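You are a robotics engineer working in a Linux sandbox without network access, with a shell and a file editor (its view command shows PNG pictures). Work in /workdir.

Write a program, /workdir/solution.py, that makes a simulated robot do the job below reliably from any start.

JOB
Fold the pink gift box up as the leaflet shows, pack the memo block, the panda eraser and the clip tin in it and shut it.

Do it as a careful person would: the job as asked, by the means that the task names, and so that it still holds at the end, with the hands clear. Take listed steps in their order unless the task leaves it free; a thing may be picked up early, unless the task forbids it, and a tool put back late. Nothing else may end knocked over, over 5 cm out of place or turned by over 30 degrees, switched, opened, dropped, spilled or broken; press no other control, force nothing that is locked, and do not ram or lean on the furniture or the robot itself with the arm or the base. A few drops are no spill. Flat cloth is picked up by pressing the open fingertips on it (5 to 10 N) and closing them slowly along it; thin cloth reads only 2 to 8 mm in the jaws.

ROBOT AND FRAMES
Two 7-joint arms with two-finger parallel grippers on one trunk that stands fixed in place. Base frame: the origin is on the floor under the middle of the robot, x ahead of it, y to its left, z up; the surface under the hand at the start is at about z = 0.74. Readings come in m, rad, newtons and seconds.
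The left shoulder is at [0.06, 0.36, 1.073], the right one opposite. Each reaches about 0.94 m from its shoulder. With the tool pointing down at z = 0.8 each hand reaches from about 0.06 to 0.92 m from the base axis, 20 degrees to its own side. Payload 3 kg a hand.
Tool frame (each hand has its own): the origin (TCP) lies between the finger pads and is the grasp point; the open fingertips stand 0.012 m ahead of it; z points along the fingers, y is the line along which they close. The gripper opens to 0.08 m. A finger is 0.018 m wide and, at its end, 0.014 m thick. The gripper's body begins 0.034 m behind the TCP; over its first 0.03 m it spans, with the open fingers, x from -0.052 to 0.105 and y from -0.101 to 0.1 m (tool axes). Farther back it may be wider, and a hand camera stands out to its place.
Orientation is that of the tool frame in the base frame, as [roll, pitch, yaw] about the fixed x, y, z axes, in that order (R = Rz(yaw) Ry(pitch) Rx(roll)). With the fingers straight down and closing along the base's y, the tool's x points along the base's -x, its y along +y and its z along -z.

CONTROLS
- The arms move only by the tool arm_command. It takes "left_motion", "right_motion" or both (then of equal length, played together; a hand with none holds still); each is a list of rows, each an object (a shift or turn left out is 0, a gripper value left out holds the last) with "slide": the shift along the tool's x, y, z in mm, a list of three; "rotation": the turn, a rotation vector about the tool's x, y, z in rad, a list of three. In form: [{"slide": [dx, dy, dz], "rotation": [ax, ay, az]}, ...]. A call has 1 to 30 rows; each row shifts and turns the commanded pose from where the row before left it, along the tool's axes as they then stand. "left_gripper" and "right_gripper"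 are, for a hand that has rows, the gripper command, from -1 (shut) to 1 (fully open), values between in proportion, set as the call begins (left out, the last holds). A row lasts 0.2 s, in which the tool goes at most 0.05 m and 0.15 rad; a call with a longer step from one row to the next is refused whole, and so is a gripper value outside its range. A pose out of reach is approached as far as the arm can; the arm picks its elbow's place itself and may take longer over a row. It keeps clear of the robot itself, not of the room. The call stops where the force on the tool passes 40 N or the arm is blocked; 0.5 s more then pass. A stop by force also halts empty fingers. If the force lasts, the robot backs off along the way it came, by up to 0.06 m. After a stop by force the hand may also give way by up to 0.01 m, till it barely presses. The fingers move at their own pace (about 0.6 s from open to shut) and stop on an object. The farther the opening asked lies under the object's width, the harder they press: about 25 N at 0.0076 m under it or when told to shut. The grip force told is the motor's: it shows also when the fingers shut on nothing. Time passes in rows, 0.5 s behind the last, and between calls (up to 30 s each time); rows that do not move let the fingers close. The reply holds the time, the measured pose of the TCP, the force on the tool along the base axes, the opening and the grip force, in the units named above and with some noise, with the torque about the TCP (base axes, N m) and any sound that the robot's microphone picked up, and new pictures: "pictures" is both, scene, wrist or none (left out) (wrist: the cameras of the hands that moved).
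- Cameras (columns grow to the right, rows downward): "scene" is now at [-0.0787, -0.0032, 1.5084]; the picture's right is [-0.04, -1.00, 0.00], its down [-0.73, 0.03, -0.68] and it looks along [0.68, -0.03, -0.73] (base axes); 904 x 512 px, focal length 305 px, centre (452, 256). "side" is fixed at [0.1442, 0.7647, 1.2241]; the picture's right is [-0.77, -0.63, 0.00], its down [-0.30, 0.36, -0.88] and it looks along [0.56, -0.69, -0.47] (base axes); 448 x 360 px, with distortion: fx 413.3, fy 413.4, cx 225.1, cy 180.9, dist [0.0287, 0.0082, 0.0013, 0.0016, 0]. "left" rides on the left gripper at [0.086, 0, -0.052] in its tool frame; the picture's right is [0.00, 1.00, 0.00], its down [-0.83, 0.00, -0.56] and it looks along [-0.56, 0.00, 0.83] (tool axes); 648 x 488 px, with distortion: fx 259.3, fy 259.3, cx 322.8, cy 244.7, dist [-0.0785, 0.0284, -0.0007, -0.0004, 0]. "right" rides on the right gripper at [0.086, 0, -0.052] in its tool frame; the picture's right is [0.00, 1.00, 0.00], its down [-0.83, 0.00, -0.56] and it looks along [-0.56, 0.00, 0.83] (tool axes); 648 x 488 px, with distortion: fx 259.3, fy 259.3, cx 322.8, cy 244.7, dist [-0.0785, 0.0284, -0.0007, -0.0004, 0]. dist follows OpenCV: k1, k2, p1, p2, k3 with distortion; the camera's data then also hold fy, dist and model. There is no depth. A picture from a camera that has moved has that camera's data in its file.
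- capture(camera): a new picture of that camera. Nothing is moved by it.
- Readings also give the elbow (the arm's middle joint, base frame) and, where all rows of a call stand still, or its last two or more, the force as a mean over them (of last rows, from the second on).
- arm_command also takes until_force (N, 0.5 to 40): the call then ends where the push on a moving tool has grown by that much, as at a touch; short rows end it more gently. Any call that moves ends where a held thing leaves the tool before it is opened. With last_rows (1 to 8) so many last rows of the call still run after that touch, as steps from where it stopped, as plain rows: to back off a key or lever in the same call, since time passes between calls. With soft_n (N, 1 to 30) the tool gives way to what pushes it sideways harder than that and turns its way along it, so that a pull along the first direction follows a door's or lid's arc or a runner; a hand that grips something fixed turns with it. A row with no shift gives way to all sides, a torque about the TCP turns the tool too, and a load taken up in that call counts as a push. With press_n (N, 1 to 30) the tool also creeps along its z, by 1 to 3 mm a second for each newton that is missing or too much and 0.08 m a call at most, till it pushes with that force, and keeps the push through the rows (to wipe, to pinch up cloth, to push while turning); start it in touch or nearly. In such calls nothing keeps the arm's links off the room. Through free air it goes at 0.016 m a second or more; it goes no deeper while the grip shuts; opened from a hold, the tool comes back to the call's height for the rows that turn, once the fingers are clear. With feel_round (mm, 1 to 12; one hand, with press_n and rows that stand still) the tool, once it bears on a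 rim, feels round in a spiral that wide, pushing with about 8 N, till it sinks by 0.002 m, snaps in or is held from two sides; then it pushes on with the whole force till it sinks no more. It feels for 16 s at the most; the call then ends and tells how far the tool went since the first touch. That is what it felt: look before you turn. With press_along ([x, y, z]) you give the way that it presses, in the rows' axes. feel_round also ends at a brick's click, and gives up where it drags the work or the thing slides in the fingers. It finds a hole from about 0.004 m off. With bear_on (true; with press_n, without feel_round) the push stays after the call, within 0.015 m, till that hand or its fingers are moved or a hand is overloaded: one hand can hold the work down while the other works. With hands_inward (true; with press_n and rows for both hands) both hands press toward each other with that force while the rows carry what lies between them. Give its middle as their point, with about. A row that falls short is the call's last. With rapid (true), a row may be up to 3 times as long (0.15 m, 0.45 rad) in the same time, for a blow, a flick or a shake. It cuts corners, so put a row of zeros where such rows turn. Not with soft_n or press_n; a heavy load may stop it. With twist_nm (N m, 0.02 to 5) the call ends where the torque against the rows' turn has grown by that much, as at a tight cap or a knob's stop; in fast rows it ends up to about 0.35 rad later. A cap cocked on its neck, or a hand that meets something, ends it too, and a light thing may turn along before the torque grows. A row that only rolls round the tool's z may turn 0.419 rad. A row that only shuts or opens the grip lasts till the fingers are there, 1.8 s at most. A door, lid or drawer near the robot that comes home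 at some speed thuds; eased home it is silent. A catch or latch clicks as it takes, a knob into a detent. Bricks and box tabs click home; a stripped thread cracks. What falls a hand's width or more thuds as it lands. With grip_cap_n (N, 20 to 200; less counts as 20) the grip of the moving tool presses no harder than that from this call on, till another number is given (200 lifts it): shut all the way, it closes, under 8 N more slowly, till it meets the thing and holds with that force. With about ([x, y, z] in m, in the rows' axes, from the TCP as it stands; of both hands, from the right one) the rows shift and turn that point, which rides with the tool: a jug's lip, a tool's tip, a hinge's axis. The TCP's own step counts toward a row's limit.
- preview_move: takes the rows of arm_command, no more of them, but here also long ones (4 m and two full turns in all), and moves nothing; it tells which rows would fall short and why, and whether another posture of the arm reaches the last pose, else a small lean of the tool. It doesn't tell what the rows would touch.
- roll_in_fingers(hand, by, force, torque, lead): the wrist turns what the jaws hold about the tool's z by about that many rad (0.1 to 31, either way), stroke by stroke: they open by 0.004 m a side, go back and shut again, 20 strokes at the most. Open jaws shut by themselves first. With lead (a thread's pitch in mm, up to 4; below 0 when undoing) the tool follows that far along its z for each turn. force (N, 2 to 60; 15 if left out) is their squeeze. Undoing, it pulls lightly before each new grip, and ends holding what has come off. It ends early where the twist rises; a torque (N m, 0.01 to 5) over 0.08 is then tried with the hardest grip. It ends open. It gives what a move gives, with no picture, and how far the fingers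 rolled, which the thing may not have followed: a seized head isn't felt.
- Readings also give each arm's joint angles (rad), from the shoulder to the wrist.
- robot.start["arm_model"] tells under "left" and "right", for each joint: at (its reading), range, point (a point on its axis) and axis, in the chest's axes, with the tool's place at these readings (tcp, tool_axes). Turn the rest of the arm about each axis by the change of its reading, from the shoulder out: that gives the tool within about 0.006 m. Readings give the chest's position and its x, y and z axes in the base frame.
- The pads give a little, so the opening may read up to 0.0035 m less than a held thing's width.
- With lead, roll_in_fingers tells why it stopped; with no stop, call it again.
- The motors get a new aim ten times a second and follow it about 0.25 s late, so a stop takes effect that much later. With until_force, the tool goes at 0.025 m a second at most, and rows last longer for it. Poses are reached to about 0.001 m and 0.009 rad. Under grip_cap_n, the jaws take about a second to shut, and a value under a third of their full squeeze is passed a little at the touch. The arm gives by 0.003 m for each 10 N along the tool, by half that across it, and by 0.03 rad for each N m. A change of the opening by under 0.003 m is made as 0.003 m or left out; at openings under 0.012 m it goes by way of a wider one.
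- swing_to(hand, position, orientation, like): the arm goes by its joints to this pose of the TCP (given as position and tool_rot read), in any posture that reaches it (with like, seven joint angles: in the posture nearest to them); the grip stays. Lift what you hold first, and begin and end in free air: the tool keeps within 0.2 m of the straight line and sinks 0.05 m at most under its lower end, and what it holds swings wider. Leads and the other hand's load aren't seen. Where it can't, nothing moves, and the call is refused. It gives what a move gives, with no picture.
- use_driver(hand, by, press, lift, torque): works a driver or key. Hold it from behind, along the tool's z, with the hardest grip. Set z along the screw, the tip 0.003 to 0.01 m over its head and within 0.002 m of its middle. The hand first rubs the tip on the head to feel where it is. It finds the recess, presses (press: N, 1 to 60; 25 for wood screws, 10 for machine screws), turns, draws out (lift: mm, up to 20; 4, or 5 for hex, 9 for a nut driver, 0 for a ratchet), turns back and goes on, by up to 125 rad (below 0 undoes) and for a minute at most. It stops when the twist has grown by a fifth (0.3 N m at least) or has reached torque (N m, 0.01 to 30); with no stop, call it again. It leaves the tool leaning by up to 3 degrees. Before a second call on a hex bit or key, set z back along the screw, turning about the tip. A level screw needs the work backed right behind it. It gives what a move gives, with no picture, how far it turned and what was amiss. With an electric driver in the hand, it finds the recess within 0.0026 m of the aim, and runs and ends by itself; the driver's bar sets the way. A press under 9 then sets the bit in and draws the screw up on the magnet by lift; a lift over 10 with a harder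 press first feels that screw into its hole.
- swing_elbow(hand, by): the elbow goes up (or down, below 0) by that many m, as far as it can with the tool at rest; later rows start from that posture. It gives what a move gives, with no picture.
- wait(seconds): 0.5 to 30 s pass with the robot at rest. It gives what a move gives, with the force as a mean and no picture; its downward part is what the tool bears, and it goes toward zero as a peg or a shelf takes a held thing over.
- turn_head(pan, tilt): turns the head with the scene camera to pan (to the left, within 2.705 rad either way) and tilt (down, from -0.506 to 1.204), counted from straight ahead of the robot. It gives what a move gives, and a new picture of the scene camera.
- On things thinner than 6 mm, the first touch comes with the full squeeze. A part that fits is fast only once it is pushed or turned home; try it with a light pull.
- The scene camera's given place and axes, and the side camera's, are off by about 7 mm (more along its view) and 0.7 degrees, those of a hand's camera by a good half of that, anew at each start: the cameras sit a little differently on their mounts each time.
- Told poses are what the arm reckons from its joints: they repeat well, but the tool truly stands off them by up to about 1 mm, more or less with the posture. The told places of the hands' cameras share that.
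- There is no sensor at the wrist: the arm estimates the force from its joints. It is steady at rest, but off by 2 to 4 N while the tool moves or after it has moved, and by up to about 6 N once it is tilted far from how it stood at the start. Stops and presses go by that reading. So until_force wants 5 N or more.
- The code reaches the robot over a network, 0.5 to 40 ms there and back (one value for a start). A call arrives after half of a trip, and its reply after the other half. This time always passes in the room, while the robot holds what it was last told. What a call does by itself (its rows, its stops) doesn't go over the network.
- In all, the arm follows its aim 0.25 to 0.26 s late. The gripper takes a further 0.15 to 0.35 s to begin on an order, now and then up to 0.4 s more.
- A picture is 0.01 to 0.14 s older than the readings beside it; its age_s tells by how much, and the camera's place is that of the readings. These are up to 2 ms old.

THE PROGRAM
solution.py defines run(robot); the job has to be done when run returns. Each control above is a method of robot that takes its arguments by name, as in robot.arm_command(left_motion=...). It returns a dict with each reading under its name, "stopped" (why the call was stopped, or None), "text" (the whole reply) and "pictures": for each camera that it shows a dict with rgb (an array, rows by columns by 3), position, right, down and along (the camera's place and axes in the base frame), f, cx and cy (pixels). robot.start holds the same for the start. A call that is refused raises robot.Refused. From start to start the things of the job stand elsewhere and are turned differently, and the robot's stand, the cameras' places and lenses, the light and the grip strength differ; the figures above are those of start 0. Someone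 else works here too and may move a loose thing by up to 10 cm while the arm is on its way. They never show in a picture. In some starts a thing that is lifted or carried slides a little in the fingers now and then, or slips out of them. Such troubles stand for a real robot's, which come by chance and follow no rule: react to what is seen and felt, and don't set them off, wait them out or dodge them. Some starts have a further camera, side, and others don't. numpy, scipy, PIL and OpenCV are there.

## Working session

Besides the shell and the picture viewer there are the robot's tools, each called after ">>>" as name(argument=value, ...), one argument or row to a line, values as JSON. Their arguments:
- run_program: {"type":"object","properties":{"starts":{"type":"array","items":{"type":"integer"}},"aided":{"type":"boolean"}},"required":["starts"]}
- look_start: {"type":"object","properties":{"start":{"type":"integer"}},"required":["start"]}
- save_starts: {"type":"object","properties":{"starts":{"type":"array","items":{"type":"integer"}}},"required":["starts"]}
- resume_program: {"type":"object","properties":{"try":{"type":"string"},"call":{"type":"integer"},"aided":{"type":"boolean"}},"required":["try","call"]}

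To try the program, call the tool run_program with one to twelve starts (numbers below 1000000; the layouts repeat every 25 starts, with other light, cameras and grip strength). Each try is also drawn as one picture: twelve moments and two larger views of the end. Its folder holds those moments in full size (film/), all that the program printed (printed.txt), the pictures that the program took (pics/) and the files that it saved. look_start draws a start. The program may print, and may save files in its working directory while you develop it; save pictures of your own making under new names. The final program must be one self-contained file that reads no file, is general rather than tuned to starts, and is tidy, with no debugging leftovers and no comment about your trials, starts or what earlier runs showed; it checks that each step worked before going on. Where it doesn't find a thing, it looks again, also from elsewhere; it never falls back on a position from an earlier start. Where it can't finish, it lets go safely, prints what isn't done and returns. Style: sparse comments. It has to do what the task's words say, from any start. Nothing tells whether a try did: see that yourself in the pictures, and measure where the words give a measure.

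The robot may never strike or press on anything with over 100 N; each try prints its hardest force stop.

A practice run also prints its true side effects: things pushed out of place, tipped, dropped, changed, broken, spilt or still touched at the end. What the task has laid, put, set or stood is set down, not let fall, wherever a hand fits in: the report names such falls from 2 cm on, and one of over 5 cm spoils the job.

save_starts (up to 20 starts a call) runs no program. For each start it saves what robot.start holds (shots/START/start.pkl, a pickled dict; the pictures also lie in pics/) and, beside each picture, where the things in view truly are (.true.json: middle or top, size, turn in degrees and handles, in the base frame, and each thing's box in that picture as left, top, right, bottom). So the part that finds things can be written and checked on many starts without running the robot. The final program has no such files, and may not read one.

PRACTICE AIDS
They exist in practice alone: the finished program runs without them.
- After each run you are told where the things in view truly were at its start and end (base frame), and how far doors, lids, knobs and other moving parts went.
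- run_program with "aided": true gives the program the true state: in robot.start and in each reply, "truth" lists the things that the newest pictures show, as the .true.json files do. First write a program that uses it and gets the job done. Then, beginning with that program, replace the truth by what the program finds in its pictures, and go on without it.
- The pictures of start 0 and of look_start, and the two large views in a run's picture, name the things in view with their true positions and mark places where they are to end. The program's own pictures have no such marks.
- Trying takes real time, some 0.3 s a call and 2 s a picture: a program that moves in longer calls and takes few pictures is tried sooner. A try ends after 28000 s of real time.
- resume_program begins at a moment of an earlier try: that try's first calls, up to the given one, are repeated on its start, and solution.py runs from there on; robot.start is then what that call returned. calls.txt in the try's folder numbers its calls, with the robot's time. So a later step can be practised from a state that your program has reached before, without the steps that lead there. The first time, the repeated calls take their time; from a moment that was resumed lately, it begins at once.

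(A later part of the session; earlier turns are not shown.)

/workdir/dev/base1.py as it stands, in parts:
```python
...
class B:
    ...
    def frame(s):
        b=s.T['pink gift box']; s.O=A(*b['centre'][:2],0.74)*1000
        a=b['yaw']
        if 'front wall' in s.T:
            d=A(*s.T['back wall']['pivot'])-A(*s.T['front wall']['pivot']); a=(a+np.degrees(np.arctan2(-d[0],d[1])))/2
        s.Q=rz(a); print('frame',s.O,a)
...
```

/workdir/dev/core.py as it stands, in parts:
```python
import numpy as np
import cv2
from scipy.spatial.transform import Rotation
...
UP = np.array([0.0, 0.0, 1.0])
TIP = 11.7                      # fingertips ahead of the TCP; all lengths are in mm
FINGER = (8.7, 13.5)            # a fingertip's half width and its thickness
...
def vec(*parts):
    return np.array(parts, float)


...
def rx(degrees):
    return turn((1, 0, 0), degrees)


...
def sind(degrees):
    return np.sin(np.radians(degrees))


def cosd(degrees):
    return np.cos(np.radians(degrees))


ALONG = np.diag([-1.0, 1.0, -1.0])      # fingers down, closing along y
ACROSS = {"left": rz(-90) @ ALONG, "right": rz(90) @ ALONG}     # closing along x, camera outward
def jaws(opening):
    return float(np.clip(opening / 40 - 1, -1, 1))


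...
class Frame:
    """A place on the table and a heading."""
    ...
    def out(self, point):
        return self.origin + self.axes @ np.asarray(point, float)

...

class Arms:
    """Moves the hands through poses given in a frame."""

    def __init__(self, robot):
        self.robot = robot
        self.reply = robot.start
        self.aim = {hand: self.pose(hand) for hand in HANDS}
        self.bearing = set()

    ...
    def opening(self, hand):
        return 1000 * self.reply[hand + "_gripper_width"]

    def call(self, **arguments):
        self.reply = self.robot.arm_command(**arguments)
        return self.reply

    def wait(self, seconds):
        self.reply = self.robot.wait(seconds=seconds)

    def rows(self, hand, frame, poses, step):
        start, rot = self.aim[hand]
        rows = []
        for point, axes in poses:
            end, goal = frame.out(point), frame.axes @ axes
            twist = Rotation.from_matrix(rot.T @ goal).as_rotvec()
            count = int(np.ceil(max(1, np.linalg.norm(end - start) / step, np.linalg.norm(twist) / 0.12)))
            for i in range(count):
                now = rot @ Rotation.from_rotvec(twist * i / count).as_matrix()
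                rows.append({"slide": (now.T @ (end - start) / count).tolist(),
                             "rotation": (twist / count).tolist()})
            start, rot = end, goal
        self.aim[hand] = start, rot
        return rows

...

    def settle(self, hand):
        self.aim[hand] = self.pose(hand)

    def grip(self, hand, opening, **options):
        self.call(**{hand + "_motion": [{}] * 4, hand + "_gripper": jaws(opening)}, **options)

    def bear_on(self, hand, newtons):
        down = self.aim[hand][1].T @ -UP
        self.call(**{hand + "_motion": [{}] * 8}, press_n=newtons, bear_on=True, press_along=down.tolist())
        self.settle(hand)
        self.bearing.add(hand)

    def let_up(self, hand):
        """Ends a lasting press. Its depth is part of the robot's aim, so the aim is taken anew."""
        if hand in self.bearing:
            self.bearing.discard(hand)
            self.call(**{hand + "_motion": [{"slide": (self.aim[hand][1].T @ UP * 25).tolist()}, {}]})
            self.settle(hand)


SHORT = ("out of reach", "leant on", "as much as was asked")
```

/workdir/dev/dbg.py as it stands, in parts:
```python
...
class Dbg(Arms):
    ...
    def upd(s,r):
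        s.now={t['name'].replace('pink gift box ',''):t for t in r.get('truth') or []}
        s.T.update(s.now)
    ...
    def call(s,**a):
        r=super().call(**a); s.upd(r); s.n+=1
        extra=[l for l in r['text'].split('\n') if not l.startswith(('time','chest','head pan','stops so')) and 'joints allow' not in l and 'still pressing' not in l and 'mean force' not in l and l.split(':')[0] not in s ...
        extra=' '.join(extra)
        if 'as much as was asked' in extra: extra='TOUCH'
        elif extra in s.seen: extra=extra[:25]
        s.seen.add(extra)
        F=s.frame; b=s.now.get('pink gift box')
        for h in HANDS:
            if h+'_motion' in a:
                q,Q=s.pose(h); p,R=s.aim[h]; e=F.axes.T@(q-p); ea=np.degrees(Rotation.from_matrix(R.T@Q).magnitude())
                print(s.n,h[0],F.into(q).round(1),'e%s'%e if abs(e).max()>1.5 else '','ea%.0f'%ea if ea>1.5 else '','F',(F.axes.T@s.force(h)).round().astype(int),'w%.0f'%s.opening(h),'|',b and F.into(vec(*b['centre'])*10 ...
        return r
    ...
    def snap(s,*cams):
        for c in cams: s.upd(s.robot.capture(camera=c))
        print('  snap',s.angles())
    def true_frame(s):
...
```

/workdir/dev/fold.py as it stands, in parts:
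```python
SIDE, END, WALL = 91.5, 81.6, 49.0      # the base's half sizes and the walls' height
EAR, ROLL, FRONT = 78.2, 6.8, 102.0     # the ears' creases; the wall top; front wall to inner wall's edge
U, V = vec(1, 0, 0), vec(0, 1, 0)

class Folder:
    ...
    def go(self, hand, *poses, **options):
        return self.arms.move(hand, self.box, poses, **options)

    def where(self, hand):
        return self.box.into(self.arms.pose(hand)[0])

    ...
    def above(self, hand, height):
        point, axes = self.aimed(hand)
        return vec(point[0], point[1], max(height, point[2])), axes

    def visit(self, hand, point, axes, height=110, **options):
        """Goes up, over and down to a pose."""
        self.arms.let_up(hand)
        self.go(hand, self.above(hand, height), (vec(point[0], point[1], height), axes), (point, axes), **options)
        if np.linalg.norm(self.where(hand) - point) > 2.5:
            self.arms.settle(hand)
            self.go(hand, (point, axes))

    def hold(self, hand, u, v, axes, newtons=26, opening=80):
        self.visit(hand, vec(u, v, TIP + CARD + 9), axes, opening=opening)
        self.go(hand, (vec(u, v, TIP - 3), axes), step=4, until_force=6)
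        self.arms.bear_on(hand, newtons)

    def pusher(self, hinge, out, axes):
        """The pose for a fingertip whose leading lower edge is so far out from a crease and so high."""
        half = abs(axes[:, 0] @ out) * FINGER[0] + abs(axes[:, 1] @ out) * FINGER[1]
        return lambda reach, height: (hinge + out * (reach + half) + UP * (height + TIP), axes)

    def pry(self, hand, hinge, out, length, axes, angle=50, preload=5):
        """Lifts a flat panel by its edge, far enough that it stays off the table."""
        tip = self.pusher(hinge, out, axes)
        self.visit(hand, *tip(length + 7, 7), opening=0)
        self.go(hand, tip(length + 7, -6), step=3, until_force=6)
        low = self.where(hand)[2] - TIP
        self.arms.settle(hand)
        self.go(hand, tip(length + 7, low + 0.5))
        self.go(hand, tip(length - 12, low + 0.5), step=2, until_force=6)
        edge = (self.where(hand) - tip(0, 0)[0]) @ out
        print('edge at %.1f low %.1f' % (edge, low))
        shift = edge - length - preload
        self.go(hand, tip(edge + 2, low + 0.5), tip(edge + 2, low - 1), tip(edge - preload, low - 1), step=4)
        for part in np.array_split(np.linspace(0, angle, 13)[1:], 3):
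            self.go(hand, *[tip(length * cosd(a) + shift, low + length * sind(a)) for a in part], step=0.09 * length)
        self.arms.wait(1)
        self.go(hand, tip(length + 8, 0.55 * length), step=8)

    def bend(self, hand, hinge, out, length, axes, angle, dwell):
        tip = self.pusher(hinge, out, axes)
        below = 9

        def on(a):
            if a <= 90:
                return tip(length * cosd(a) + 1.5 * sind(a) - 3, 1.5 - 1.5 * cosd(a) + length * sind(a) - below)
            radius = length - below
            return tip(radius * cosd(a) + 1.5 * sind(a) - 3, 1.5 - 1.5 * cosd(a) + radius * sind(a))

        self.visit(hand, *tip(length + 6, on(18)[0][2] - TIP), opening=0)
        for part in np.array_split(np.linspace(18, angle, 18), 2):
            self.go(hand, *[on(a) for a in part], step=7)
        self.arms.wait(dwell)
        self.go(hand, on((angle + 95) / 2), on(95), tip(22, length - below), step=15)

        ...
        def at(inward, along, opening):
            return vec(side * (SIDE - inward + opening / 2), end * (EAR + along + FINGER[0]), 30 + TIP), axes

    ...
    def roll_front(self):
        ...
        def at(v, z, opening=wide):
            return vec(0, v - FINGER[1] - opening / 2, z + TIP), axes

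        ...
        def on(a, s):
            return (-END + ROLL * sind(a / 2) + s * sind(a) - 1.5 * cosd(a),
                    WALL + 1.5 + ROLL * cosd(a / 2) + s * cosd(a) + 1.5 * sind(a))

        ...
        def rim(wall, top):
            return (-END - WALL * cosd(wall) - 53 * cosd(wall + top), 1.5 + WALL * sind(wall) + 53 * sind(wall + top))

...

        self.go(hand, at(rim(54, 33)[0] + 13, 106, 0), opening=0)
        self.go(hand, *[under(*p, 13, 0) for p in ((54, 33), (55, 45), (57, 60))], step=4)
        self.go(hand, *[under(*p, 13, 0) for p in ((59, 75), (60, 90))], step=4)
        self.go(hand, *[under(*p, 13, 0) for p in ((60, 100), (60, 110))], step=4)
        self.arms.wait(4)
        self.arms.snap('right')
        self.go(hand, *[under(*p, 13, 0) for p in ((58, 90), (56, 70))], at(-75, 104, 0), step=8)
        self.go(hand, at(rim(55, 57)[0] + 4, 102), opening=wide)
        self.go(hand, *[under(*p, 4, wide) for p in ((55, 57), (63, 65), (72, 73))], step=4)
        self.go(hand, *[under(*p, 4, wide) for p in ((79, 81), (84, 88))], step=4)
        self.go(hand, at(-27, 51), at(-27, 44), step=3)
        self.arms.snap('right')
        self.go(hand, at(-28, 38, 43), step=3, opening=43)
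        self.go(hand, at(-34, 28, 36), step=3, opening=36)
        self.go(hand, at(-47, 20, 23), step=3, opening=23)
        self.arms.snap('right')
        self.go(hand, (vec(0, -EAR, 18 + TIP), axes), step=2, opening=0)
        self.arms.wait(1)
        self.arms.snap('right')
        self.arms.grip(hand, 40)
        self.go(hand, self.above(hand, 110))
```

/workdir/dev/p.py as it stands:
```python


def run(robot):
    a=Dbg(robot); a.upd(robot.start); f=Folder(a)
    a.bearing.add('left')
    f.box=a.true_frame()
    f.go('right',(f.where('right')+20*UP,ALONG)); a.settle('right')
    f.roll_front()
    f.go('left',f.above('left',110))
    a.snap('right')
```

View /workdir/pics/a.png

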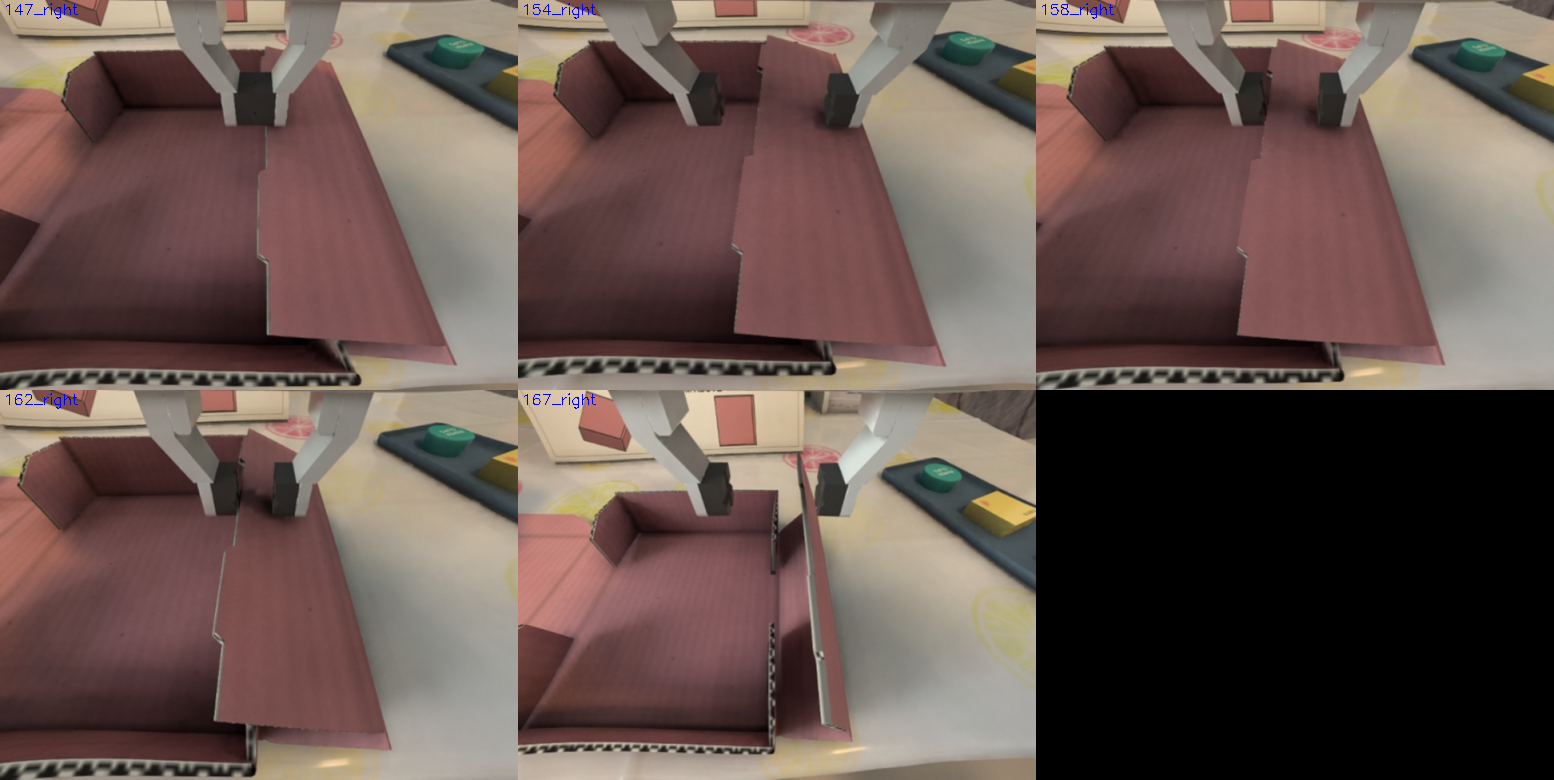

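```bash
cd /workdir && python - <<'E'
s=open('dev/fold.py').read()
i=s.index("        self.go(hand, at(rim(55, 57)[0] + 4, 102)")
j=s.index("        self.go(hand, at(-28, 38, 43)")
s=s[:i]+'''
        def face(wall, top, length):
            a = wall + top
            return at(-END - WALL * cosd(wall) - length * cosd(a) - 1.5 * sind(a),
                      1.5 + WALL * sind(wall) + length * sind(a) - 1.5 * cosd(a))

        self.go(hand, at(-110, 102), at(-110, 80), opening=wide)
        self.go(hand, *[face(*p) for p in ((50, 58, 43), (58, 67, 45), (67, 75, 46))], step=4)
        self.go(hand, *[face(*p) for p in ((75, 83, 48), (82, 90, 50))], step=4)
        self.go(hand, at(-32, 51), step=3)
        self.go(hand, at(-31, 43), step=3)
        self.arms.snap('right')
'''+s[j:]
s=s.replace("at(-28, 38, 43), step=3, opening=43","at(-31, 37, 40), step=3, opening=40").replace("at(-34, 28, 36), step=3, opening=36","at(-36, 28, 34), step=3, opening=34").replace("at(-47, 20, 23), step=3, opening=23","at(-48, 20, 22), step=3, opening=22")
open('dev/fold.py','w').write(s)
E
cat dev/core.py dev/dbg.py dev/fold.py dev/p.py > solution.py
```

```text
(no output)
```

>>> resume_program(
  try="023_start0",
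  call=100,
  aided=true,
)

```text
start 0: the program ran to its end; ended at 268 s after 35 calls; force stops 0; side effects: none; picture: runs/025_start0/film.png
truly, at the start (base frame, m): pink gift box middle [0.591, 0.111, 0.741], turned -13.0 degrees; memo block middle [0.663, -0.159, 0.753], turned 112.0 degrees; pink gift box inside top [0.591, 0.113, 0.743], turned -13.0 degrees; panda eraser middle [0.587, -0.185, 0.752], turned 103.0 degrees; clip tin middle [0.746, -0.131, 0.753], turned 109.0 degrees; pink gift box left side middle [0.478, 0.136, 0.741], turned to 0.0 degrees (shut 90.0, open 0.0); pink gift box left back ear middle [0.501, 0.239, 0.741], turned to 0.0 degrees (shut 90.0, open 0.0); blue present tray middle [0.67, -0.157, 0.746], turned 19.0 degrees; pink gift box back wall middle [0.614, 0.215, 0.741], turned to -0.0 degrees (shut 90.0, open 0.0); pink gift box left front ear middle [0.454, 0.031, 0.741], turned to -0.0 degrees (shut 90.0, open 0.0); pink gift box front wall middle [0.568, 0.007, 0.741], turned to -0.0 degrees (shut 90.0, open 0.0); pink gift box left lid wing middle [0.533, 0.339, 0.741], turned to 0.0 degrees (shut 90.0, open 0.0); pink gift box wall top middle [0.562, -0.02, 0.741], turned to -0.0 degrees (shut 90.0, open 0.0); pink gift box inner wall middle [0.556, -0.047, 0.741], turned to 0.0 degrees (shut 90.0, open 0.0); pink gift box lid middle [0.636, 0.313, 0.741], turned to 0.0 degrees (shut 90.0, open 0.0); pink gift box right side middle [0.704, 0.086, 0.741], turned to 0.0 degrees (shut 90.0, open 0.0)
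truly, at the end (base frame, m): pink gift box middle [0.567, 0.181, 0.742], turned -5.0 degrees; memo block middle [0.663, -0.159, 0.753], turned 112.0 degrees; pink gift box inside top [0.567, 0.183, 0.743], turned -5.0 degrees; panda eraser middle [0.587, -0.185, 0.752], turned 103.0 degrees; clip tin middle [0.746, -0.131, 0.753], turned 109.0 degrees; pink gift box inner wall middle [0.56, 0.095, 0.801], turned to 35.5 degrees (shut 90.0, open 0.0); pink gift box wall top middle [0.559, 0.073, 0.785], turned to 57.9 degrees (shut 90.0, open 0.0); pink gift box front wall middle [0.56, 0.085, 0.762], turned to 55.1 degrees (shut 90.0, open 0.0); pink gift box right front ear middle [0.625, 0.097, 0.768], turned to 88.7 degrees (shut 90.0, open 0.0); pink gift box left front ear middle [0.497, 0.107, 0.768], turned to 88.5 degrees (shut 90.0, open 0.0); pink gift box lid middle [0.584, 0.387, 0.741], turned to 0.3 degrees (shut 90.0, open 0.0); pink gift box back wall middle [0.576, 0.287, 0.742], turned to -0.4 degrees (shut 90.0, open 0.0); pink gift box right side middle [0.66, 0.173, 0.766], turned to 86.1 degrees (shut 90.0, open 0.0); pink gift box right lid wing middle [0.689, 0.382, 0.742], turned to 0.3 degrees (shut 90.0, open 0.0); pink gift box left side middle [0.474, 0.188, 0.766], turned to 85.4 degrees (shut 90.0, open 0.0); pink gift box right back ear middle [0.639, 0.253, 0.768], turned to 91.1 degrees (shut 90.0, open 0.0)
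truly, parts that move: pink gift box left side turns from 90 (shut) to 0 (open) degrees: 0 at the start, 0 to 91.6 on the way, 85.4 at the end; pink gift box left back ear turns from 90 (shut) to 0 (open) degrees: 0 at the start, 0 to 91.5 on the way, 91.5 at the end; pink gift box back wall turns from 90 (shut) to 0 (open) degrees: -0 at the start, -0.4 to 1.3 on the way, -0.4 at the end; pink gift box left front ear turns from 90 (shut) to 0 (open) degrees: -0 at the start, -0 to 133.7 on the way, 88.5 at the end; pink gift box front wall turns from 90 (shut) to 0 (open) degrees: -0 at the start, -0 to 100.3 on the way, 55.1 at the end; pink gift box left lid wing turns from 90 (shut) to 0 (open) degrees: 0 at the start, 0 to 0.3 on the way, 0.3 at the end; pink gift box wall top turns from 90 (shut) to 0 (open) degrees: -0 at the start, -0 to 101.2 on the way, 57.9 at the end; pink gift box inner wall turns from 90 (shut) to 0 (open) degrees: 0 at the start, 0 to 63.4 on the way, 35.5 at the end
 F [-1 -1 -1] w48 | [0 0 2] -0  iw=1 wt=26 fw=54 rbe=91 lfe=92 rfe=92 
10 r [  -0.9 -112.5  115.6] e[-0.9  1.1 -2.1]  F [-1 -2 -1] w0 | [0 0 2] -0  iw=1 wt=26 fw=54 lfe=92 rfe=92 rbe=91 
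11 r [ -0.8 -83.2 101.3]   F [-2 -3  5] w0 | [0 0 2] -0  iw=10 wt=51 fw=54 lfe=92 rfe=92 rbe=91 
12 r [ -0.8 -59.4  81.9]   F [0 0 3] w0 | [0 0 2] -0  iw=11 wt=84 fw=54 rfe=92 lfe=92 rs=73 
13 r [ -0.9 -52.4  66.3] e[-0.9  2.   1.5]  F [-1  1  7] w0 | [0 0 1] -0  iw=11 wt=101 fw=55 lfe=109 rfe=107 ls=86 rs=86 
  wait iw=11 wt=101 fw=55 lfe=109 rfe=107 ls=86 rs=86
  snap iw=11 wt=101 fw=55 lfe=109 rfe=107 ls=86 rs=86
14 r [ -1.  -87.5 113.1] e[-1.   1.  -2.6]  F [ 0 -1 -1] w0 | [0 0 2] -0  iw=2 wt=58 fw=50 lfe=92 rfe=92 rbe=91 
15 r [  -0.8 -146.4   90.1] e[-0.8  1.1 -1.6]  F [-1 -1 -1] w48 | [0 0 2] -0  iw=2 wt=58 fw=50 lfe=92 rfe=92 rbe=91 
16 r [  -0.7 -101.7   85.6] e[-0.7  1.2 -2.2]  F [ 0 -1  0] w48 | [0 0 1] -0  iw=2 wt=71 fw=72 lfe=92 rfe=92 rbe=91 
17 r [ -0.6 -75.6  68.6] e[-0.6  1.  -1.6]  F [-1 -1  1] w48 | [0 0 1] -0  wt=78 iw=6 fw=91 lfe=100 rfe=98 rbe=91 
18 r [ -0.6 -69.2  62.3]   F [ 0 -1  4] w48 | [0 0 1] -0  wt=85 iw=8 fw=91 lfe=99 rfe=98 ls=89 
19 r [ -0.1 -67.4  55.3]   F [0 0 4] w48 | [0 0 1] -0  wt=92 iw=12 fw=91 rfe=97 lfe=98 rs=91 ls=91 
  snap wt=92 iw=12 fw=91 rfe=97 lfe=98 rs=91 ls=91
20 r [  0.1 -64.   50.2]   F [-1 -3  7] w40 | [0 0 1] -0  iw=15 wt=97 fw=89 rfe=94 lfe=94 rs=91 ls=92 
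21 r [ -0.1 -65.8  42. ] e[-0.1  0.7  2.3]  F [ 0 -1  8] w35 | [0 0 1] -0  iw=30 wt=99 fw=90 rfe=93 lfe=93 rs=91 ls=92 
22 r [  0.1 -72.8  34.9] e[ 0.1 -0.3  3.2]  F [-3 -3  2] w20 | [0 0 1] -0  iw=60 fw=90 wt=97 rfe=91 lfe=91 rs=91 ls=91 stopped in row 4 (right hand): the held thing left the tool; the commanded pose is now the measured one
  snap iw=60 fw=90 wt=97 rfe=91 lfe=91 rs=91 ls=91
23 r [  0.2 -74.   35.2] e[0.2 4.2 5.5]  F [-1  4  8] w19 | [0 0 1] -0  iw=63 fw=89 wt=96 rfe=90 lfe=90 rs=91 
  wait iw=63 fw=89 wt=96 rfe=90 lfe=90 rs=91
  snap iw=63 fw=89 wt=96 rfe=90 lfe=90 rs=91
24 r [  0.4 -74.1  36.7] e[0.4 4.1 7. ]  F [2 1 2] w40 | [0 0 1] -0  iw=56 fw=88 wt=87 rfe=89 lfe=89 rs=89 
25 r [  0.8 -76.9 109.8]   F [0 1 0] w40 | [0 0 2] -0  iw=36 wt=58 fw=55 rfe=89 lfe=88 rbe=91 
26 l [  8.5 189.4  28. ] e[-1.1 -0.7 13.1]  F [ 1  1 -1] w80 | [0 0 2] -0  iw=36 wt=58 fw=55 rfe=89 lfe=88 rbe=91 
27 l [  9.4 190.6 109.7]   F [-1  3 -1] w80 | [0 0 2] -0  iw=36 wt=58 fw=55 rfe=89 lfe=88 rs=86 ls=85 rbe=91 
  snap iw=36 wt=58 fw=55 rfe=89 lfe=88 rs=86 ls=85 rbe=91
```

```bash
cd /workdir && python - <<'E'
s=open('dev/fold.py').read()
i=s.index("        self.go(hand, at(-36, 28, 34)")
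j=s.index("        self.arms.grip(hand, 40)")
s=s[:i]+'''        self.go(hand, at(-34, 24, 36), step=3, opening=36)
        self.go(hand, at(-39, 12, 31), at(-39, 6, 31), step=3, opening=31)
        self.arms.snap('right')
        self.go(hand, at(-48, 6, 22), step=3, opening=22)
        self.go(hand, (vec(0, -EAR, 6 + TIP), axes), step=2, opening=0)
        self.go(hand, (vec(0, -EAR, 6 + TIP), axes), step=2, opening=0)
        self.arms.wait(1)
        self.arms.snap('right')
'''+s[j:]
open('dev/fold.py','w').write(s)
d=open('dev/dbg.py').read()
d=d.replace("'w%.0f'%s.opening(h),","'w%.0f'%s.opening(h)+('/%.0fN'%r[h+'_gripper_force'] if r[h+'_gripper_force']>2 else ''),")
open('dev/dbg.py','w').write(d)
E
cat dev/core.py dev/dbg.py dev/fold.py dev/p.py > solution.py
```

```text
(no output)
```

>>> resume_program(
  try="023_start0",
  call=100,
  aided=true,
)

```text
start 0: the program ran to its end; ended at 270 s after 37 calls; force stops 0; side effects: none; picture: runs/026_start0/film.png
truly, at the start (base frame, m): pink gift box middle [0.591, 0.111, 0.741], turned -13.0 degrees; memo block middle [0.663, -0.159, 0.753], turned 112.0 degrees; pink gift box inside top [0.591, 0.113, 0.743], turned -13.0 degrees; panda eraser middle [0.587, -0.185, 0.752], turned 103.0 degrees; clip tin middle [0.746, -0.131, 0.753], turned 109.0 degrees; pink gift box left side middle [0.478, 0.136, 0.741], turned to 0.0 degrees (shut 90.0, open 0.0); pink gift box left back ear middle [0.501, 0.239, 0.741], turned to 0.0 degrees (shut 90.0, open 0.0); blue present tray middle [0.67, -0.157, 0.746], turned 19.0 degrees; pink gift box back wall middle [0.614, 0.215, 0.741], turned to -0.0 degrees (shut 90.0, open 0.0); pink gift box left front ear middle [0.454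, 0.031, 0.741], turned to -0.0 degrees (shut 90.0, open 0.0); pink gift box front wall middle [0.568, 0.007, 0.741], turned to -0.0 degrees (shut 90.0, open 0.0); pink gift box left lid wing middle [0.533, 0.339, 0.741], turned to 0.0 degrees (shut 90.0, open 0.0); pink gift box wall top middle [0.562, -0.02, 0.741], turned to -0.0 degrees (shut 90.0, open 0.0); pink gift box inner wall middle [0.556, -0.047, 0.741], turned to 0.0 degrees (shut 90.0, open 0.0); pink gift box lid middle [0.636, 0.313, 0.741], turned to 0.0 degrees (shut 90.0, open 0.0); pink gift box right side middle [0.704, 0.086, 0.741], turned to 0.0 degrees (shut 90.0, open 0.0)
truly, at the end (base frame, m): pink gift box middle [0.565, 0.16, 0.742], turned -5.0 degrees; memo block middle [0.663, -0.159, 0.753], turned 112.0 degrees; pink gift box inside top [0.566, 0.162, 0.743], turned -5.0 degrees; panda eraser middle [0.587, -0.185, 0.752], turned 103.0 degrees; clip tin middle [0.746, -0.131, 0.753], turned 109.0 degrees; pink gift box inner wall middle [0.559, 0.077, 0.797], turned to 43.9 degrees (shut 90.0, open 0.0); pink gift box wall top middle [0.557, 0.053, 0.785], turned to 57.9 degrees (shut 90.0, open 0.0); pink gift box front wall middle [0.558, 0.065, 0.762], turned to 55.9 degrees (shut 90.0, open 0.0); pink gift box lid middle [0.582, 0.367, 0.749], turned to 6.1 degrees (shut 90.0, open 0.0); pink gift box right front ear middle [0.623, 0.077, 0.768], turned to 89.0 degrees (shut 90.0, open 0.0); pink gift box left front ear middle [0.495, 0.087, 0.768], turned to 89.0 degrees (shut 90.0, open 0.0); pink gift box lid flap middle [0.589, 0.462, 0.76], turned to 1.3 degrees (shut 90.0, open 0.0); pink gift box right side middle [0.658, 0.153, 0.766], turned to 86.1 degrees (shut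 90.0, open 0.0); pink gift box left side middle [0.472, 0.168, 0.766], turned to 85.5 degrees (shut 90.0, open 0.0); pink gift box right lid wing middle [0.688, 0.361, 0.75], turned to 0.5 degrees (shut 90.0, open 0.0); pink gift box back wall middle [0.574, 0.266, 0.742], turned to -0.2 degrees (shut 90.0, open 0.0)
truly, parts that move: pink gift box left side turns from 90 (shut) to 0 (open) degrees: 0 at the start, 0 to 91.6 on the way, 85.5 at the end; pink gift box left back ear turns from 90 (shut) to 0 (open) degrees: 0 at the start, 0 to 91.5 on the way, 91.5 at the end; pink gift box back wall turns from 90 (shut) to 0 (open) degrees: -0 at the start, -1.3 to 1.5 on the way, -0.2 at the end; pink gift box left front ear turns from 90 (shut) to 0 (open) degrees: -0 at the start, -0 to 139.2 on the way, 89 at the end; pink gift box front wall turns from 90 (shut) to 0 (open) degrees: -0 at the start, -0 to 102 on the way, 55.9 at the end; pink gift box left lid wing turns from 90 (shut) to 0 (open) degrees: 0 at the start, 0 to 1 on the way, 1 at the end; pink gift box wall top turns from 90 (shut) to 0 (open) degrees: -0 at the start, -0 to 101 on the way, 57.9 at the end; pink gift box inner wall turns from 90 (shut) to 0 (open) degrees: 0 at the start, 0 to 82.2 on the way, 43.9 at the end
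 wt=50 fw=55 rfe=92 lfe=92 rbe=91 
12 r [ -0.4 -59.4  81.9]   F [0 0 3] w0/17N | [0 0 1] -0  iw=11 wt=84 fw=54 rfe=92 lfe=92 rs=71 
13 r [ -0.6 -51.2  66.5] e[-0.6  3.2  1.7]  F [-1  2  6] w0/17N | [0 0 1] -0  iw=11 wt=101 fw=56 rfe=109 lfe=110 rs=86 ls=85 
  wait iw=10 wt=101 fw=56 rfe=109 lfe=110 rs=86 ls=85
  snap iw=10 wt=101 fw=56 rfe=109 lfe=110 rs=86 ls=85
14 r [ -1.1 -87.9 114. ] e[-1.1  0.6 -1.7]  F [ 0 -1  0] w0/18N | [0 0 2] -0  iw=1 wt=58 fw=50 lfe=92 rfe=92 rbe=91 
15 r [  -0.7 -146.1   90.1] e[-0.7  1.4 -1.6]  F [-1  0  2] w48 | [0 0 2] -0  iw=1 wt=58 fw=50 lfe=92 rfe=92 rbe=91 
16 r [  -0.8 -101.6   85.8] e[-0.8  1.3 -2. ]  F [-1 -2  0] w48 | [0 0 1] -0  wt=68 iw=2 fw=74 lfe=92 rfe=92 rbe=91 
17 r [ -1.  -75.7  69. ]   F [ 0 -2  1] w48 | [0 0 1] -0  wt=77 iw=6 fw=91 lfe=98 rfe=98 rbe=91 
18 r [ -0.6 -68.5  61.9]   F [ 0 -1  3] w48 | [0 0 1] -0  wt=85 iw=9 fw=91 lfe=98 rfe=98 ls=89 
19 r [ -0.8 -67.2  54.8]   F [1 0 4] w48 | [0 0 1] -0  wt=92 iw=12 fw=91 lfe=97 rfe=97 ls=91 rs=91 
  snap wt=92 iw=12 fw=91 lfe=97 rfe=97 ls=91 rs=91
20 r [ -0.6 -63.8  49.6]   F [-1 -1  8] w40 | [0 0 1] -0  iw=16 wt=98 fw=89 lfe=94 rfe=93 ls=92 rs=91 
21 r [ -1.4 -63.3  35.1] e[-1.4  2.2 -0.6]  F [-1  2  2] w45/2N | [0 0 1] -0  iw=31 fw=90 wt=98 lfe=93 rfe=93 ls=92 rs=91 
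22 r [ -0.7 -66.8  17.7]   F [ 0 -2  4] w32/3N | [0 0 1] -0  iw=53 fw=91 wt=98 lfe=92 rfe=92 ls=92 rs=91 
  snap iw=53 fw=91 wt=98 lfe=92 rfe=92 ls=92 rs=91
23 r [ -0.8 -70.4  17. ] e[-0.8  2.1 -0.7]  F [1 1 3] w26/12N | [0 0 1] -0  iw=63 fw=89 wt=96 lfe=90 rfe=90 ls=91 rs=91 
24 r [ -1.2 -72.6  17.3] e[-1.2  5.6 -0.4]  F [1 9 1] w23/25N | [ 0 -1  2] -0  iw=73 fw=89 wt=89 lfe=90 rfe=90 ls=91 rs=91 
25 r [ -1.2 -72.7  17.3] e[-1.2  5.5 -0.4]  F [0 8 2] w23/24N | [ 0 -1  2] -0  iw=74 fw=89 wt=89 lfe=90 rfe=90 ls=91 rs=91 
  wait iw=76 fw=89 wt=88 lfe=90 rfe=90 ls=91 rs=91
  snap iw=76 fw=89 wt=88 lfe=90 rfe=90 ls=91 rs=91
26 r [ -1.8 -72.4  18.1] e[-1.8  5.8  0.4]  F [-3  2  0] w40 | [ 0 -1  2] -0  fw=88 iw=65 wt=86 lfe=90 rfe=90 ls=90 rs=90 
27 r [ -4.6 -71.5 102.1] e[-4.6  6.7 -7.9]  F [  0  19 -13] w44/10N | [-2  2 55] -1 24 fw=89 iw=82 l=25 wt=83 lfe=90 rfe=90 bw=-1 lf=1 rbe=91 llw=1 
28 l [  8.3 189.9  28.4] e[-1.4 -0.2 13.5]  F [ 0  2 -1] w80 | [  0 -21   2] -0  l=6 iw=44 wt=58 lf=1 fw=56 rfe=89 lfe=89 llw=1 rs=86 
29 l [ 10.1 189.9 110.1]   F [ 2  0 -1] w80 | [  0 -21   2] -0  iw=44 wt=58 fw=56 l=6 rfe=89 lfe=89 lf=1 rs=86 ls=86 
  snap iw=44 wt=58 fw=56 l=6 rfe=89 lfe=89 lf=1 rs=86 ls=86
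```

```bash
cd /workdir && python - <<'E'
s=open('dev/fold.py').read()
i=s.index("        self.go(hand, at(-48, 6, 22)")
s=s[:i]+'''        self.go(hand, (vec(0, -73, 6 + TIP), axes), step=2, opening=0)
        self.go(hand, (vec(0, -73, 6 + TIP), axes), step=2, opening=0)
        for tilt, half in ((5, 9), (10, 8), (15, 6), (20, 5)):
            self.go(hand, (vec(0, -END - 1.5, 8) + rx(tilt) @ vec(0, half, TIP), rx(tilt) @ axes), step=1)
            self.arms.wait(0.5)
        self.arms.snap('right')
        self.go(hand, (vec(0, -EAR, 7 + TIP), axes), step=1)
        self.arms.wait(1)
        self.arms.snap('right')
        self.go(hand, (vec(0, -70, 8 + TIP), axes), step=2, opening=80)
        self.go(hand, self.above(hand, 110))
'''
open('dev/fold.py','w').write(s)
E
cat dev/core.py dev/dbg.py dev/fold.py dev/p.py > solution.py
```

```text
(no output)
```

>>> resume_program(
  try="023_start0",
  call=100,
  aided=true,
)

```text
start 0: the program ran to its end; ended at 279 s after 46 calls; force stops 0; side effects: none; picture: runs/027_start0/film.png
truly, at the start (base frame, m): pink gift box middle [0.591, 0.111, 0.741], turned -13.0 degrees; memo block middle [0.663, -0.159, 0.753], turned 112.0 degrees; pink gift box inside top [0.591, 0.113, 0.743], turned -13.0 degrees; panda eraser middle [0.587, -0.185, 0.752], turned 103.0 degrees; clip tin middle [0.746, -0.131, 0.753], turned 109.0 degrees; pink gift box left side middle [0.478, 0.136, 0.741], turned to 0.0 degrees (shut 90.0, open 0.0); pink gift box left back ear middle [0.501, 0.239, 0.741], turned to 0.0 degrees (shut 90.0, open 0.0); blue present tray middle [0.67, -0.157, 0.746], turned 19.0 degrees; pink gift box back wall middle [0.614, 0.215, 0.741], turned to -0.0 degrees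 (shut 90.0, open 0.0); pink gift box left front ear middle [0.454, 0.031, 0.741], turned to -0.0 degrees (shut 90.0, open 0.0); pink gift box front wall middle [0.568, 0.007, 0.741], turned to -0.0 degrees (shut 90.0, open 0.0); pink gift box left lid wing middle [0.533, 0.339, 0.741], turned to 0.0 degrees (shut 90.0, open 0.0); pink gift box wall top middle [0.562, -0.02, 0.741], turned to -0.0 degrees (shut 90.0, open 0.0); pink gift box inner wall middle [0.556, -0.047, 0.741], turned to 0.0 degrees (shut 90.0, open 0.0); pink gift box lid middle [0.636, 0.313, 0.741], turned to 0.0 degrees (shut 90.0, open 0.0); pink gift box right side middle [0.704, 0.086, 0.741], turned to 0.0 degrees (shut 90.0, open 0.0)
truly, at the end (base frame, m): pink gift box middle [0.567, 0.18, 0.742], turned -5.0 degrees; memo block middle [0.663, -0.159, 0.753], turned 112.0 degrees; pink gift box inside top [0.567, 0.182, 0.743], turned -5.0 degrees; panda eraser middle [0.587, -0.185, 0.752], turned 103.0 degrees; clip tin middle [0.746, -0.131, 0.753], turned 109.0 degrees; pink gift box wall top middle [0.561, 0.102, 0.791], turned to 80.5 degrees (shut 90.0, open 0.0); pink gift box inner wall middle [0.561, 0.106, 0.768], turned to 98.6 degrees (shut 90.0, open 0.0); pink gift box front wall middle [0.56, 0.099, 0.766], turned to 89.5 degrees (shut 90.0, open 0.0); pink gift box right front ear middle [0.623, 0.097, 0.767], turned to 89.6 degrees (shut 90.0, open 0.0); pink gift box left front ear middle [0.498, 0.107, 0.767], turned to 89.6 degrees (shut 90.0, open 0.0); pink gift box lid middle [0.584, 0.387, 0.741], turned to 0.2 degrees (shut 90.0, open 0.0); pink gift box back wall middle [0.576, 0.286, 0.742], turned to -0.3 degrees (shut 90.0, open 0.0); pink gift box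 right side middle [0.659, 0.173, 0.766], turned to 88.7 degrees (shut 90.0, open 0.0); pink gift box left side middle [0.476, 0.188, 0.766], turned to 88.7 degrees (shut 90.0, open 0.0); pink gift box right lid wing middle [0.69, 0.381, 0.742], turned to 0.3 degrees (shut 90.0, open 0.0); pink gift box right back ear middle [0.638, 0.252, 0.767], turned to 91.1 degrees (shut 90.0, open 0.0)
truly, parts that move: pink gift box left side turns from 90 (shut) to 0 (open) degrees: 0 at the start, 0 to 91.6 on the way, 88.7 at the end; pink gift box left back ear turns from 90 (shut) to 0 (open) degrees: 0 at the start, 0 to 91.5 on the way, 91.5 at the end; pink gift box back wall turns from 90 (shut) to 0 (open) degrees: -0 at the start, -7 to 1.3 on the way, -0.3 at the end; pink gift box left front ear turns from 90 (shut) to 0 (open) degrees: -0 at the start, -0 to 133.7 on the way, 89.6 at the end; pink gift box front wall turns from 90 (shut) to 0 (open) degrees: -0 at the start, -0 to 100.3 on the way, 89.5 at the end; pink gift box left lid wing turns from 90 (shut) to 0 (open) degrees: 0 at the start, 0 to 0.3 on the way, 0.3 at the end; pink gift box wall top turns from 90 (shut) to 0 (open) degrees: -0 at the start, -0 to 100.7 on the way, 80.5 at the end; pink gift box inner wall turns from 90 (shut) to 0 (open) degrees: 0 at the start, 0 to 109.1 on the way, 98.6 at the end
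fw=91 lfe=98 rfe=98 ls=89 
19 r [ -0.7 -67.4  55.5]   F [0 0 5] w48 | [0 0 1] -0  wt=92 iw=12 fw=91 lfe=97 rfe=97 ls=91 rs=91 
  snap wt=92 iw=12 fw=91 lfe=97 rfe=97 ls=91 rs=91
20 r [ -0.3 -63.6  49.9]   F [ 0 -2  8] w40 | [0 0 1] -0  iw=16 wt=97 fw=89 lfe=94 rfe=94 ls=92 rs=92 
21 r [ -0.6 -64.2  35.4]   F [-1  1  1] w37/2N | [0 0 1] -0  iw=36 wt=98 fw=91 lfe=93 rfe=93 ls=91 rs=91 stopped in row 5 (right hand): the held thing left the tool; the commanded pose is now the measured one
22 r [  0.9 -67.5  24.4] e[0.9 0.5 6.7]  F [ 1  2 -1] w31/2N | [0 0 2] -0  iw=52 fw=90 wt=98 rfe=92 lfe=92 rs=91 ls=91 stopped in row 7 (right hand): the held thing left the tool; the commanded pose is now the measured one
  snap iw=52 fw=90 wt=98 rfe=92 lfe=92 rs=91 ls=91
23 r [  1.  -71.4  24.2] e[1.  1.6 6.5]  F [-3  0 10] w24/22N | [1 0 1] -0  iw=62 fw=89 wt=96 rfe=90 lfe=90 rs=90 ls=90 
24 r [  1.  -71.4  24.2] e[1.  1.6 6.5]  F [-3  0 11] w24/22N | [1 0 1] -0  iw=63 fw=89 wt=96 rfe=90 lfe=90 rs=90 ls=90 
25 r [  1.1 -74.6  24.6] e[1.1 0.6 4.2]  F [-1 -2  8] w19/23N | [1 0 1] -0  iw=81 fw=89 wt=84 rfe=90 lfe=90 rs=89 
  wait iw=82 fw=89 wt=84 rfe=90 lfe=90 rs=89
26 r [  1.1 -77.2  24.4] e[1.1 0.1 3.5]  F [1 0 6] w16/16N | [1 0 2] -0  fw=89 iw=95 l=1 wt=76 rfe=90 lfe=90 bw=-1 rs=89 
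  wait fw=89 iw=95 l=1 wt=75 rfe=90 lfe=90 bw=-1 rs=89
27 r [  0.9 -77.9  24.1] e[0.9 2.4 3.2]  F [2 7 5] w16/17N | [1 0 3] -0 1 fw=89 iw=96 l=4 wt=75 rfe=90 lfe=90 bw=-5 rs=89 
  wait fw=89 iw=96 l=4 wt=74 rfe=90 lfe=90 bw=-5 rs=89
28 r [  0.6 -79.1  23.7] e[0.6 3.3 3. ]  F [1 9 4] w17/19N | [0 0 4] -0 2 fw=89 iw=101 l=5 wt=72 rfe=90 lfe=90 bw=-7 rs=89 
  wait fw=89 iw=102 l=5 wt=72 rfe=90 lfe=90 bw=-7 rs=89
  snap fw=89 iw=102 l=5 wt=72 rfe=90 lfe=90 bw=-7 rs=89 ls=89
29 r [  0.7 -78.9  22.9] e[ 0.7 -0.7  4.2]  F [-4 -5 11] w9/25N | [ 0 -1  2] -0  fw=90 iw=109 wt=71 rfe=90 lfe=90 rs=89 ls=88 
  wait fw=90 iw=109 wt=71 rfe=90 lfe=90 rs=89 ls=88
  snap fw=90 iw=109 wt=71 rfe=90 lfe=90 rs=89
30 r [ -0.5 -71.   19. ]   F [ 0 -1 -1] w80 | [ 0 -1  2] -0  iw=99 fw=90 wt=80 lfe=90 rfe=90 ls=89 rs=89 heard: click, click
31 r [ -0.2 -70.8 109.2]   F [0 0 0] w80 | [ 0 -1  2] -0  wt=80 iw=99 fw=90 rfe=90 lfe=90 rbe=91 
32 l [  9.1 190.1  28.1] e[-0.6 -0.  13.2]  F [ 1  1 -2] w80 | [ 0 -1  2] -0  wt=80 iw=99 fw=90 rfe=90 lfe=90 rbe=91 
33 l [  9.4 190.5 109.8]   F [ 0  3 -1] w80 | [ 0 -1  2] -0  wt=80 iw=99 fw=90 rfe=90 lfe=90 rs=89 ls=89 rbe=91 
  snap wt=80 iw=99 fw=90 rfe=90 lfe=90 rs=89 ls=89 rbe=91
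```

```bash
cd /workdir && tail -3 runs/027_start0/calls.txt && python - <<'E'
s=open('dev/core.py').read()
i=s.index("    def rows(self"); j=s.index("    def settle(")
s=s[:i]+'''    def path(self, hand, frame, poses, step):
        """Cuts the way through the poses into pieces that fit in a row each."""
        start, rot = self.aim[hand]
        path = []
        for point, axes in poses:
            end, goal = frame.out(point), frame.axes @ axes
            twist = Rotation.from_matrix(rot.T @ goal).as_rotvec()
            count = int(np.ceil(max(1, np.linalg.norm(end - start) / step, np.linalg.norm(twist) / 0.12)))
            path += [(start + (end - start) * s, rot @ Rotation.from_rotvec(twist * s).as_matrix())
                     for s in np.linspace(0, 1, count + 1)[1:]]
            start, rot = end, goal
        return path

    def rows(self, hand, path):
        rows = []
        for end, goal in path:
            start, rot = self.aim[hand]
            rows.append({"slide": (rot.T @ (end - start)).tolist(),
                         "rotation": Rotation.from_matrix(rot.T @ goal).as_rotvec().tolist()})
            self.aim[hand] = end, goal
        return rows

    def move(self, hand, frame, poses, step=35, opening=None, carrying=False, **options):
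        """Returns whether the hand ran through all poses without a stop."""
        self.let_up(hand)
        path = self.path(hand, frame, poses, step)
        if opening is not None:
            options[hand + "_gripper"] = jaws(opening)
        while path:
            reply = self.call(**{hand + "_motion": self.rows(hand, path[:30])}, **options)
            why = reply["stopped"] or ""
            if why or any(word in reply["text"] for word in SHORT):
                self.settle(hand)
                if carrying or "held thing" not in why:
                    return False
                row = int(re.search(r"stopped in row (\\d+)", reply["text"]).group(1))
                path = self.path(hand, WORLD, path[min(row, len(path)) - 1:], step * 1.5)
            else:
                path = path[30:]
        return True

'''+s[j:]
s=s.replace("import numpy as np\n","import re\n\nimport numpy as np\n",1)
s=s.replace("class Arms:","WORLD = Frame(0, 0, 0, 0)\n\n\nclass Arms:")
open('dev/core.py','w').write(s)
s=open('dev/fold.py').read()
i=s.index("        half = abs(axes"); j=s.index("    def pry(")
s=s[:i]+'''        k = int(abs(axes[:, 1] @ out) > abs(axes[:, 0] @ out))
        corner = -np.sign(axes[:, k] @ out) * FINGER[k] * axes[:, k] + TIP * axes[:, 2]
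        corner = corner + np.sign(-axes[2, 1 - k]) * FINGER[1 - k] * axes[:, 1 - k] * (abs(axes[2, 1 - k]) > 0.02)
        return lambda reach, height: (hinge + out * reach + UP * height - corner, axes)

'''+s[j:]
s=s.replace('''        low = self.where(hand)[2] - TIP
''','''        low = self.where(hand)[2] - tip(0, 0)[0][2]
''').replace("on(18)[0][2] - TIP)","on(18)[0][2] - tip(0, 0)[0][2])")
s+='''
    def shift(self, goal):
        hand = "right"
        grasp = (vec(0, -EAR, 28 + TIP), ALONG)
        self.visit(hand, *grasp, opening=30)
        self.arms.grip(hand, 0)
        self.box = goal
        self.go(hand, grasp, step=12)
        self.arms.grip(hand, 30)
        self.go(hand, self.above(hand, 110))

    def lid_edge(self, wall, lid, length=LID):
        a = wall + lid
        return (WALL * cosd(wall) + length * cosd(a) + 1.5 * sind(a), 1.5 + WALL * sind(wall) + length * sind(a) - 1.5 * cosd(a))

    def raise_back(self):
        hand, axes = "left", ACROSS["left"]
        tip = self.pusher(vec(0, END, 0), V, axes)
        length = WALL + LID + 1.5
        self.visit(hand, *tip(length + 9, 7), opening=0)
        self.go(hand, tip(length + 9, 1.5), step=3)
        self.go(hand, tip(length - 12, 1.5), step=2, until_force=6)
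        edge = (self.where(hand) - tip(0, 0)[0]) @ V
        print('edge', edge)
        self.go(hand, tip(edge - 3, 1.5))
        for part in np.array_split(np.linspace(0, 96, 25)[1:], 4):
            self.go(hand, *[tip(length * cosd(a) + edge - length - 3, 1.5 + length * sind(a) - 14 * sind(a)) for a in part], step=18)
        self.arms.wait(3)
        self.go(hand, tip(60, 180), tip(130, 160), tip(135, 220), step=25)

    def shut(self):
        hand, axes = "left", ACROSS["left"]
        tip = self.pusher(vec(0, END, 0), V, axes)
        self.go(hand, tip(135, 150))
        self.go(hand, *[tip(self.lid_edge(w, l)[0], self.lid_edge(w, l)[1] - 18) for w, l in ((55, 6), (70, 8), (82, 8))], step=15)
        for part in ((10, 20, 30), (38, 45, 50), (55, 60), (65, 70)):
            self.go(hand, *[tip(*self.lid_edge(90, l, 135)) for l in part], step=10)
        self.arms.snap('side', 'right')
        self.go("right", (vec(0, -150, 120), ACROSS["right"]))
        for part in ((73, 76), (79, 82), (85, 88), (90, 91)):
            self.go(hand, *[tip(*self.lid_edge(90, l, 135)) for l in part], step=4)
        self.arms.wait(3)
        self.arms.snap('side')
        self.go(hand, self.above(hand, 130), step=10)
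        self.arms.wait(3)
'''
s=s.replace("U, V = vec","LID, FLAP, WING, LID_SIDE = 153.0, 40.4, 38.0, 87.0\nU, V = vec")
open('dev/fold.py','w').write(s)
open('dev/p.py','w').write('''

def run(robot):
    a=Dbg(robot); a.upd(robot.start); f=Folder(a)
    L=ACROSS['left']; R=ACROSS['right']
    a.snap('scene'); f.box=a.true_frame()
    f.shift(Frame(540,110,740,0))
    f.go('left',(vec(0,330,130),L))
    f.box=a.true_frame()
    f.hold('right',0,185,rx(18)@R,30,30)
    f.pry('left',vec(0,END+WALL+LID,0),V,FLAP,L)
    f.hold('right',0,165,rx(18)@R,30,30)
    f.box=a.true_frame()
    for s in (1,-1):
        f.pry('left',vec(s*LID_SIDE,252,0),s*U,WING,rx(-10)@L)
        f.bend('left',vec(s*LID_SIDE,252,0),s*U,WING,rx(-10)@L,153,5)
    f.bend('left',vec(0,END+WALL+LID,0),V,FLAP,L,168,6)
    a.snap('side','right')
    f.go('left',f.above('left',110))
    f.hold('right',0,0,R,26,30)
    f.box=a.true_frame()
    f.raise_back()
    a.snap('side','right')
    T=rx(25)@R
    f.visit('right',vec(0,-80,TIP+62),T,opening=60)
    f.go('right',(vec(0,-80,TIP+45),T),step=4,until_force=6)
    a.bear_on('right',24)
    f.shut()
    a.snap('side','left')
''')
E
cat dev/core.py dev/dbg.py dev/fold.py dev/p.py > solution.py
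```

```text
144 278.3 s arm_command
145 279.4 s arm_command
146 279.4 s capture
```

```bash
cd /workdir && sed -i 's/LID_SIDE,252,0/LID_SIDE,262,0/' dev/p.py && cat dev/core.py dev/dbg.py dev/fold.py dev/p.py > solution.py
```

```text
(no output)
```

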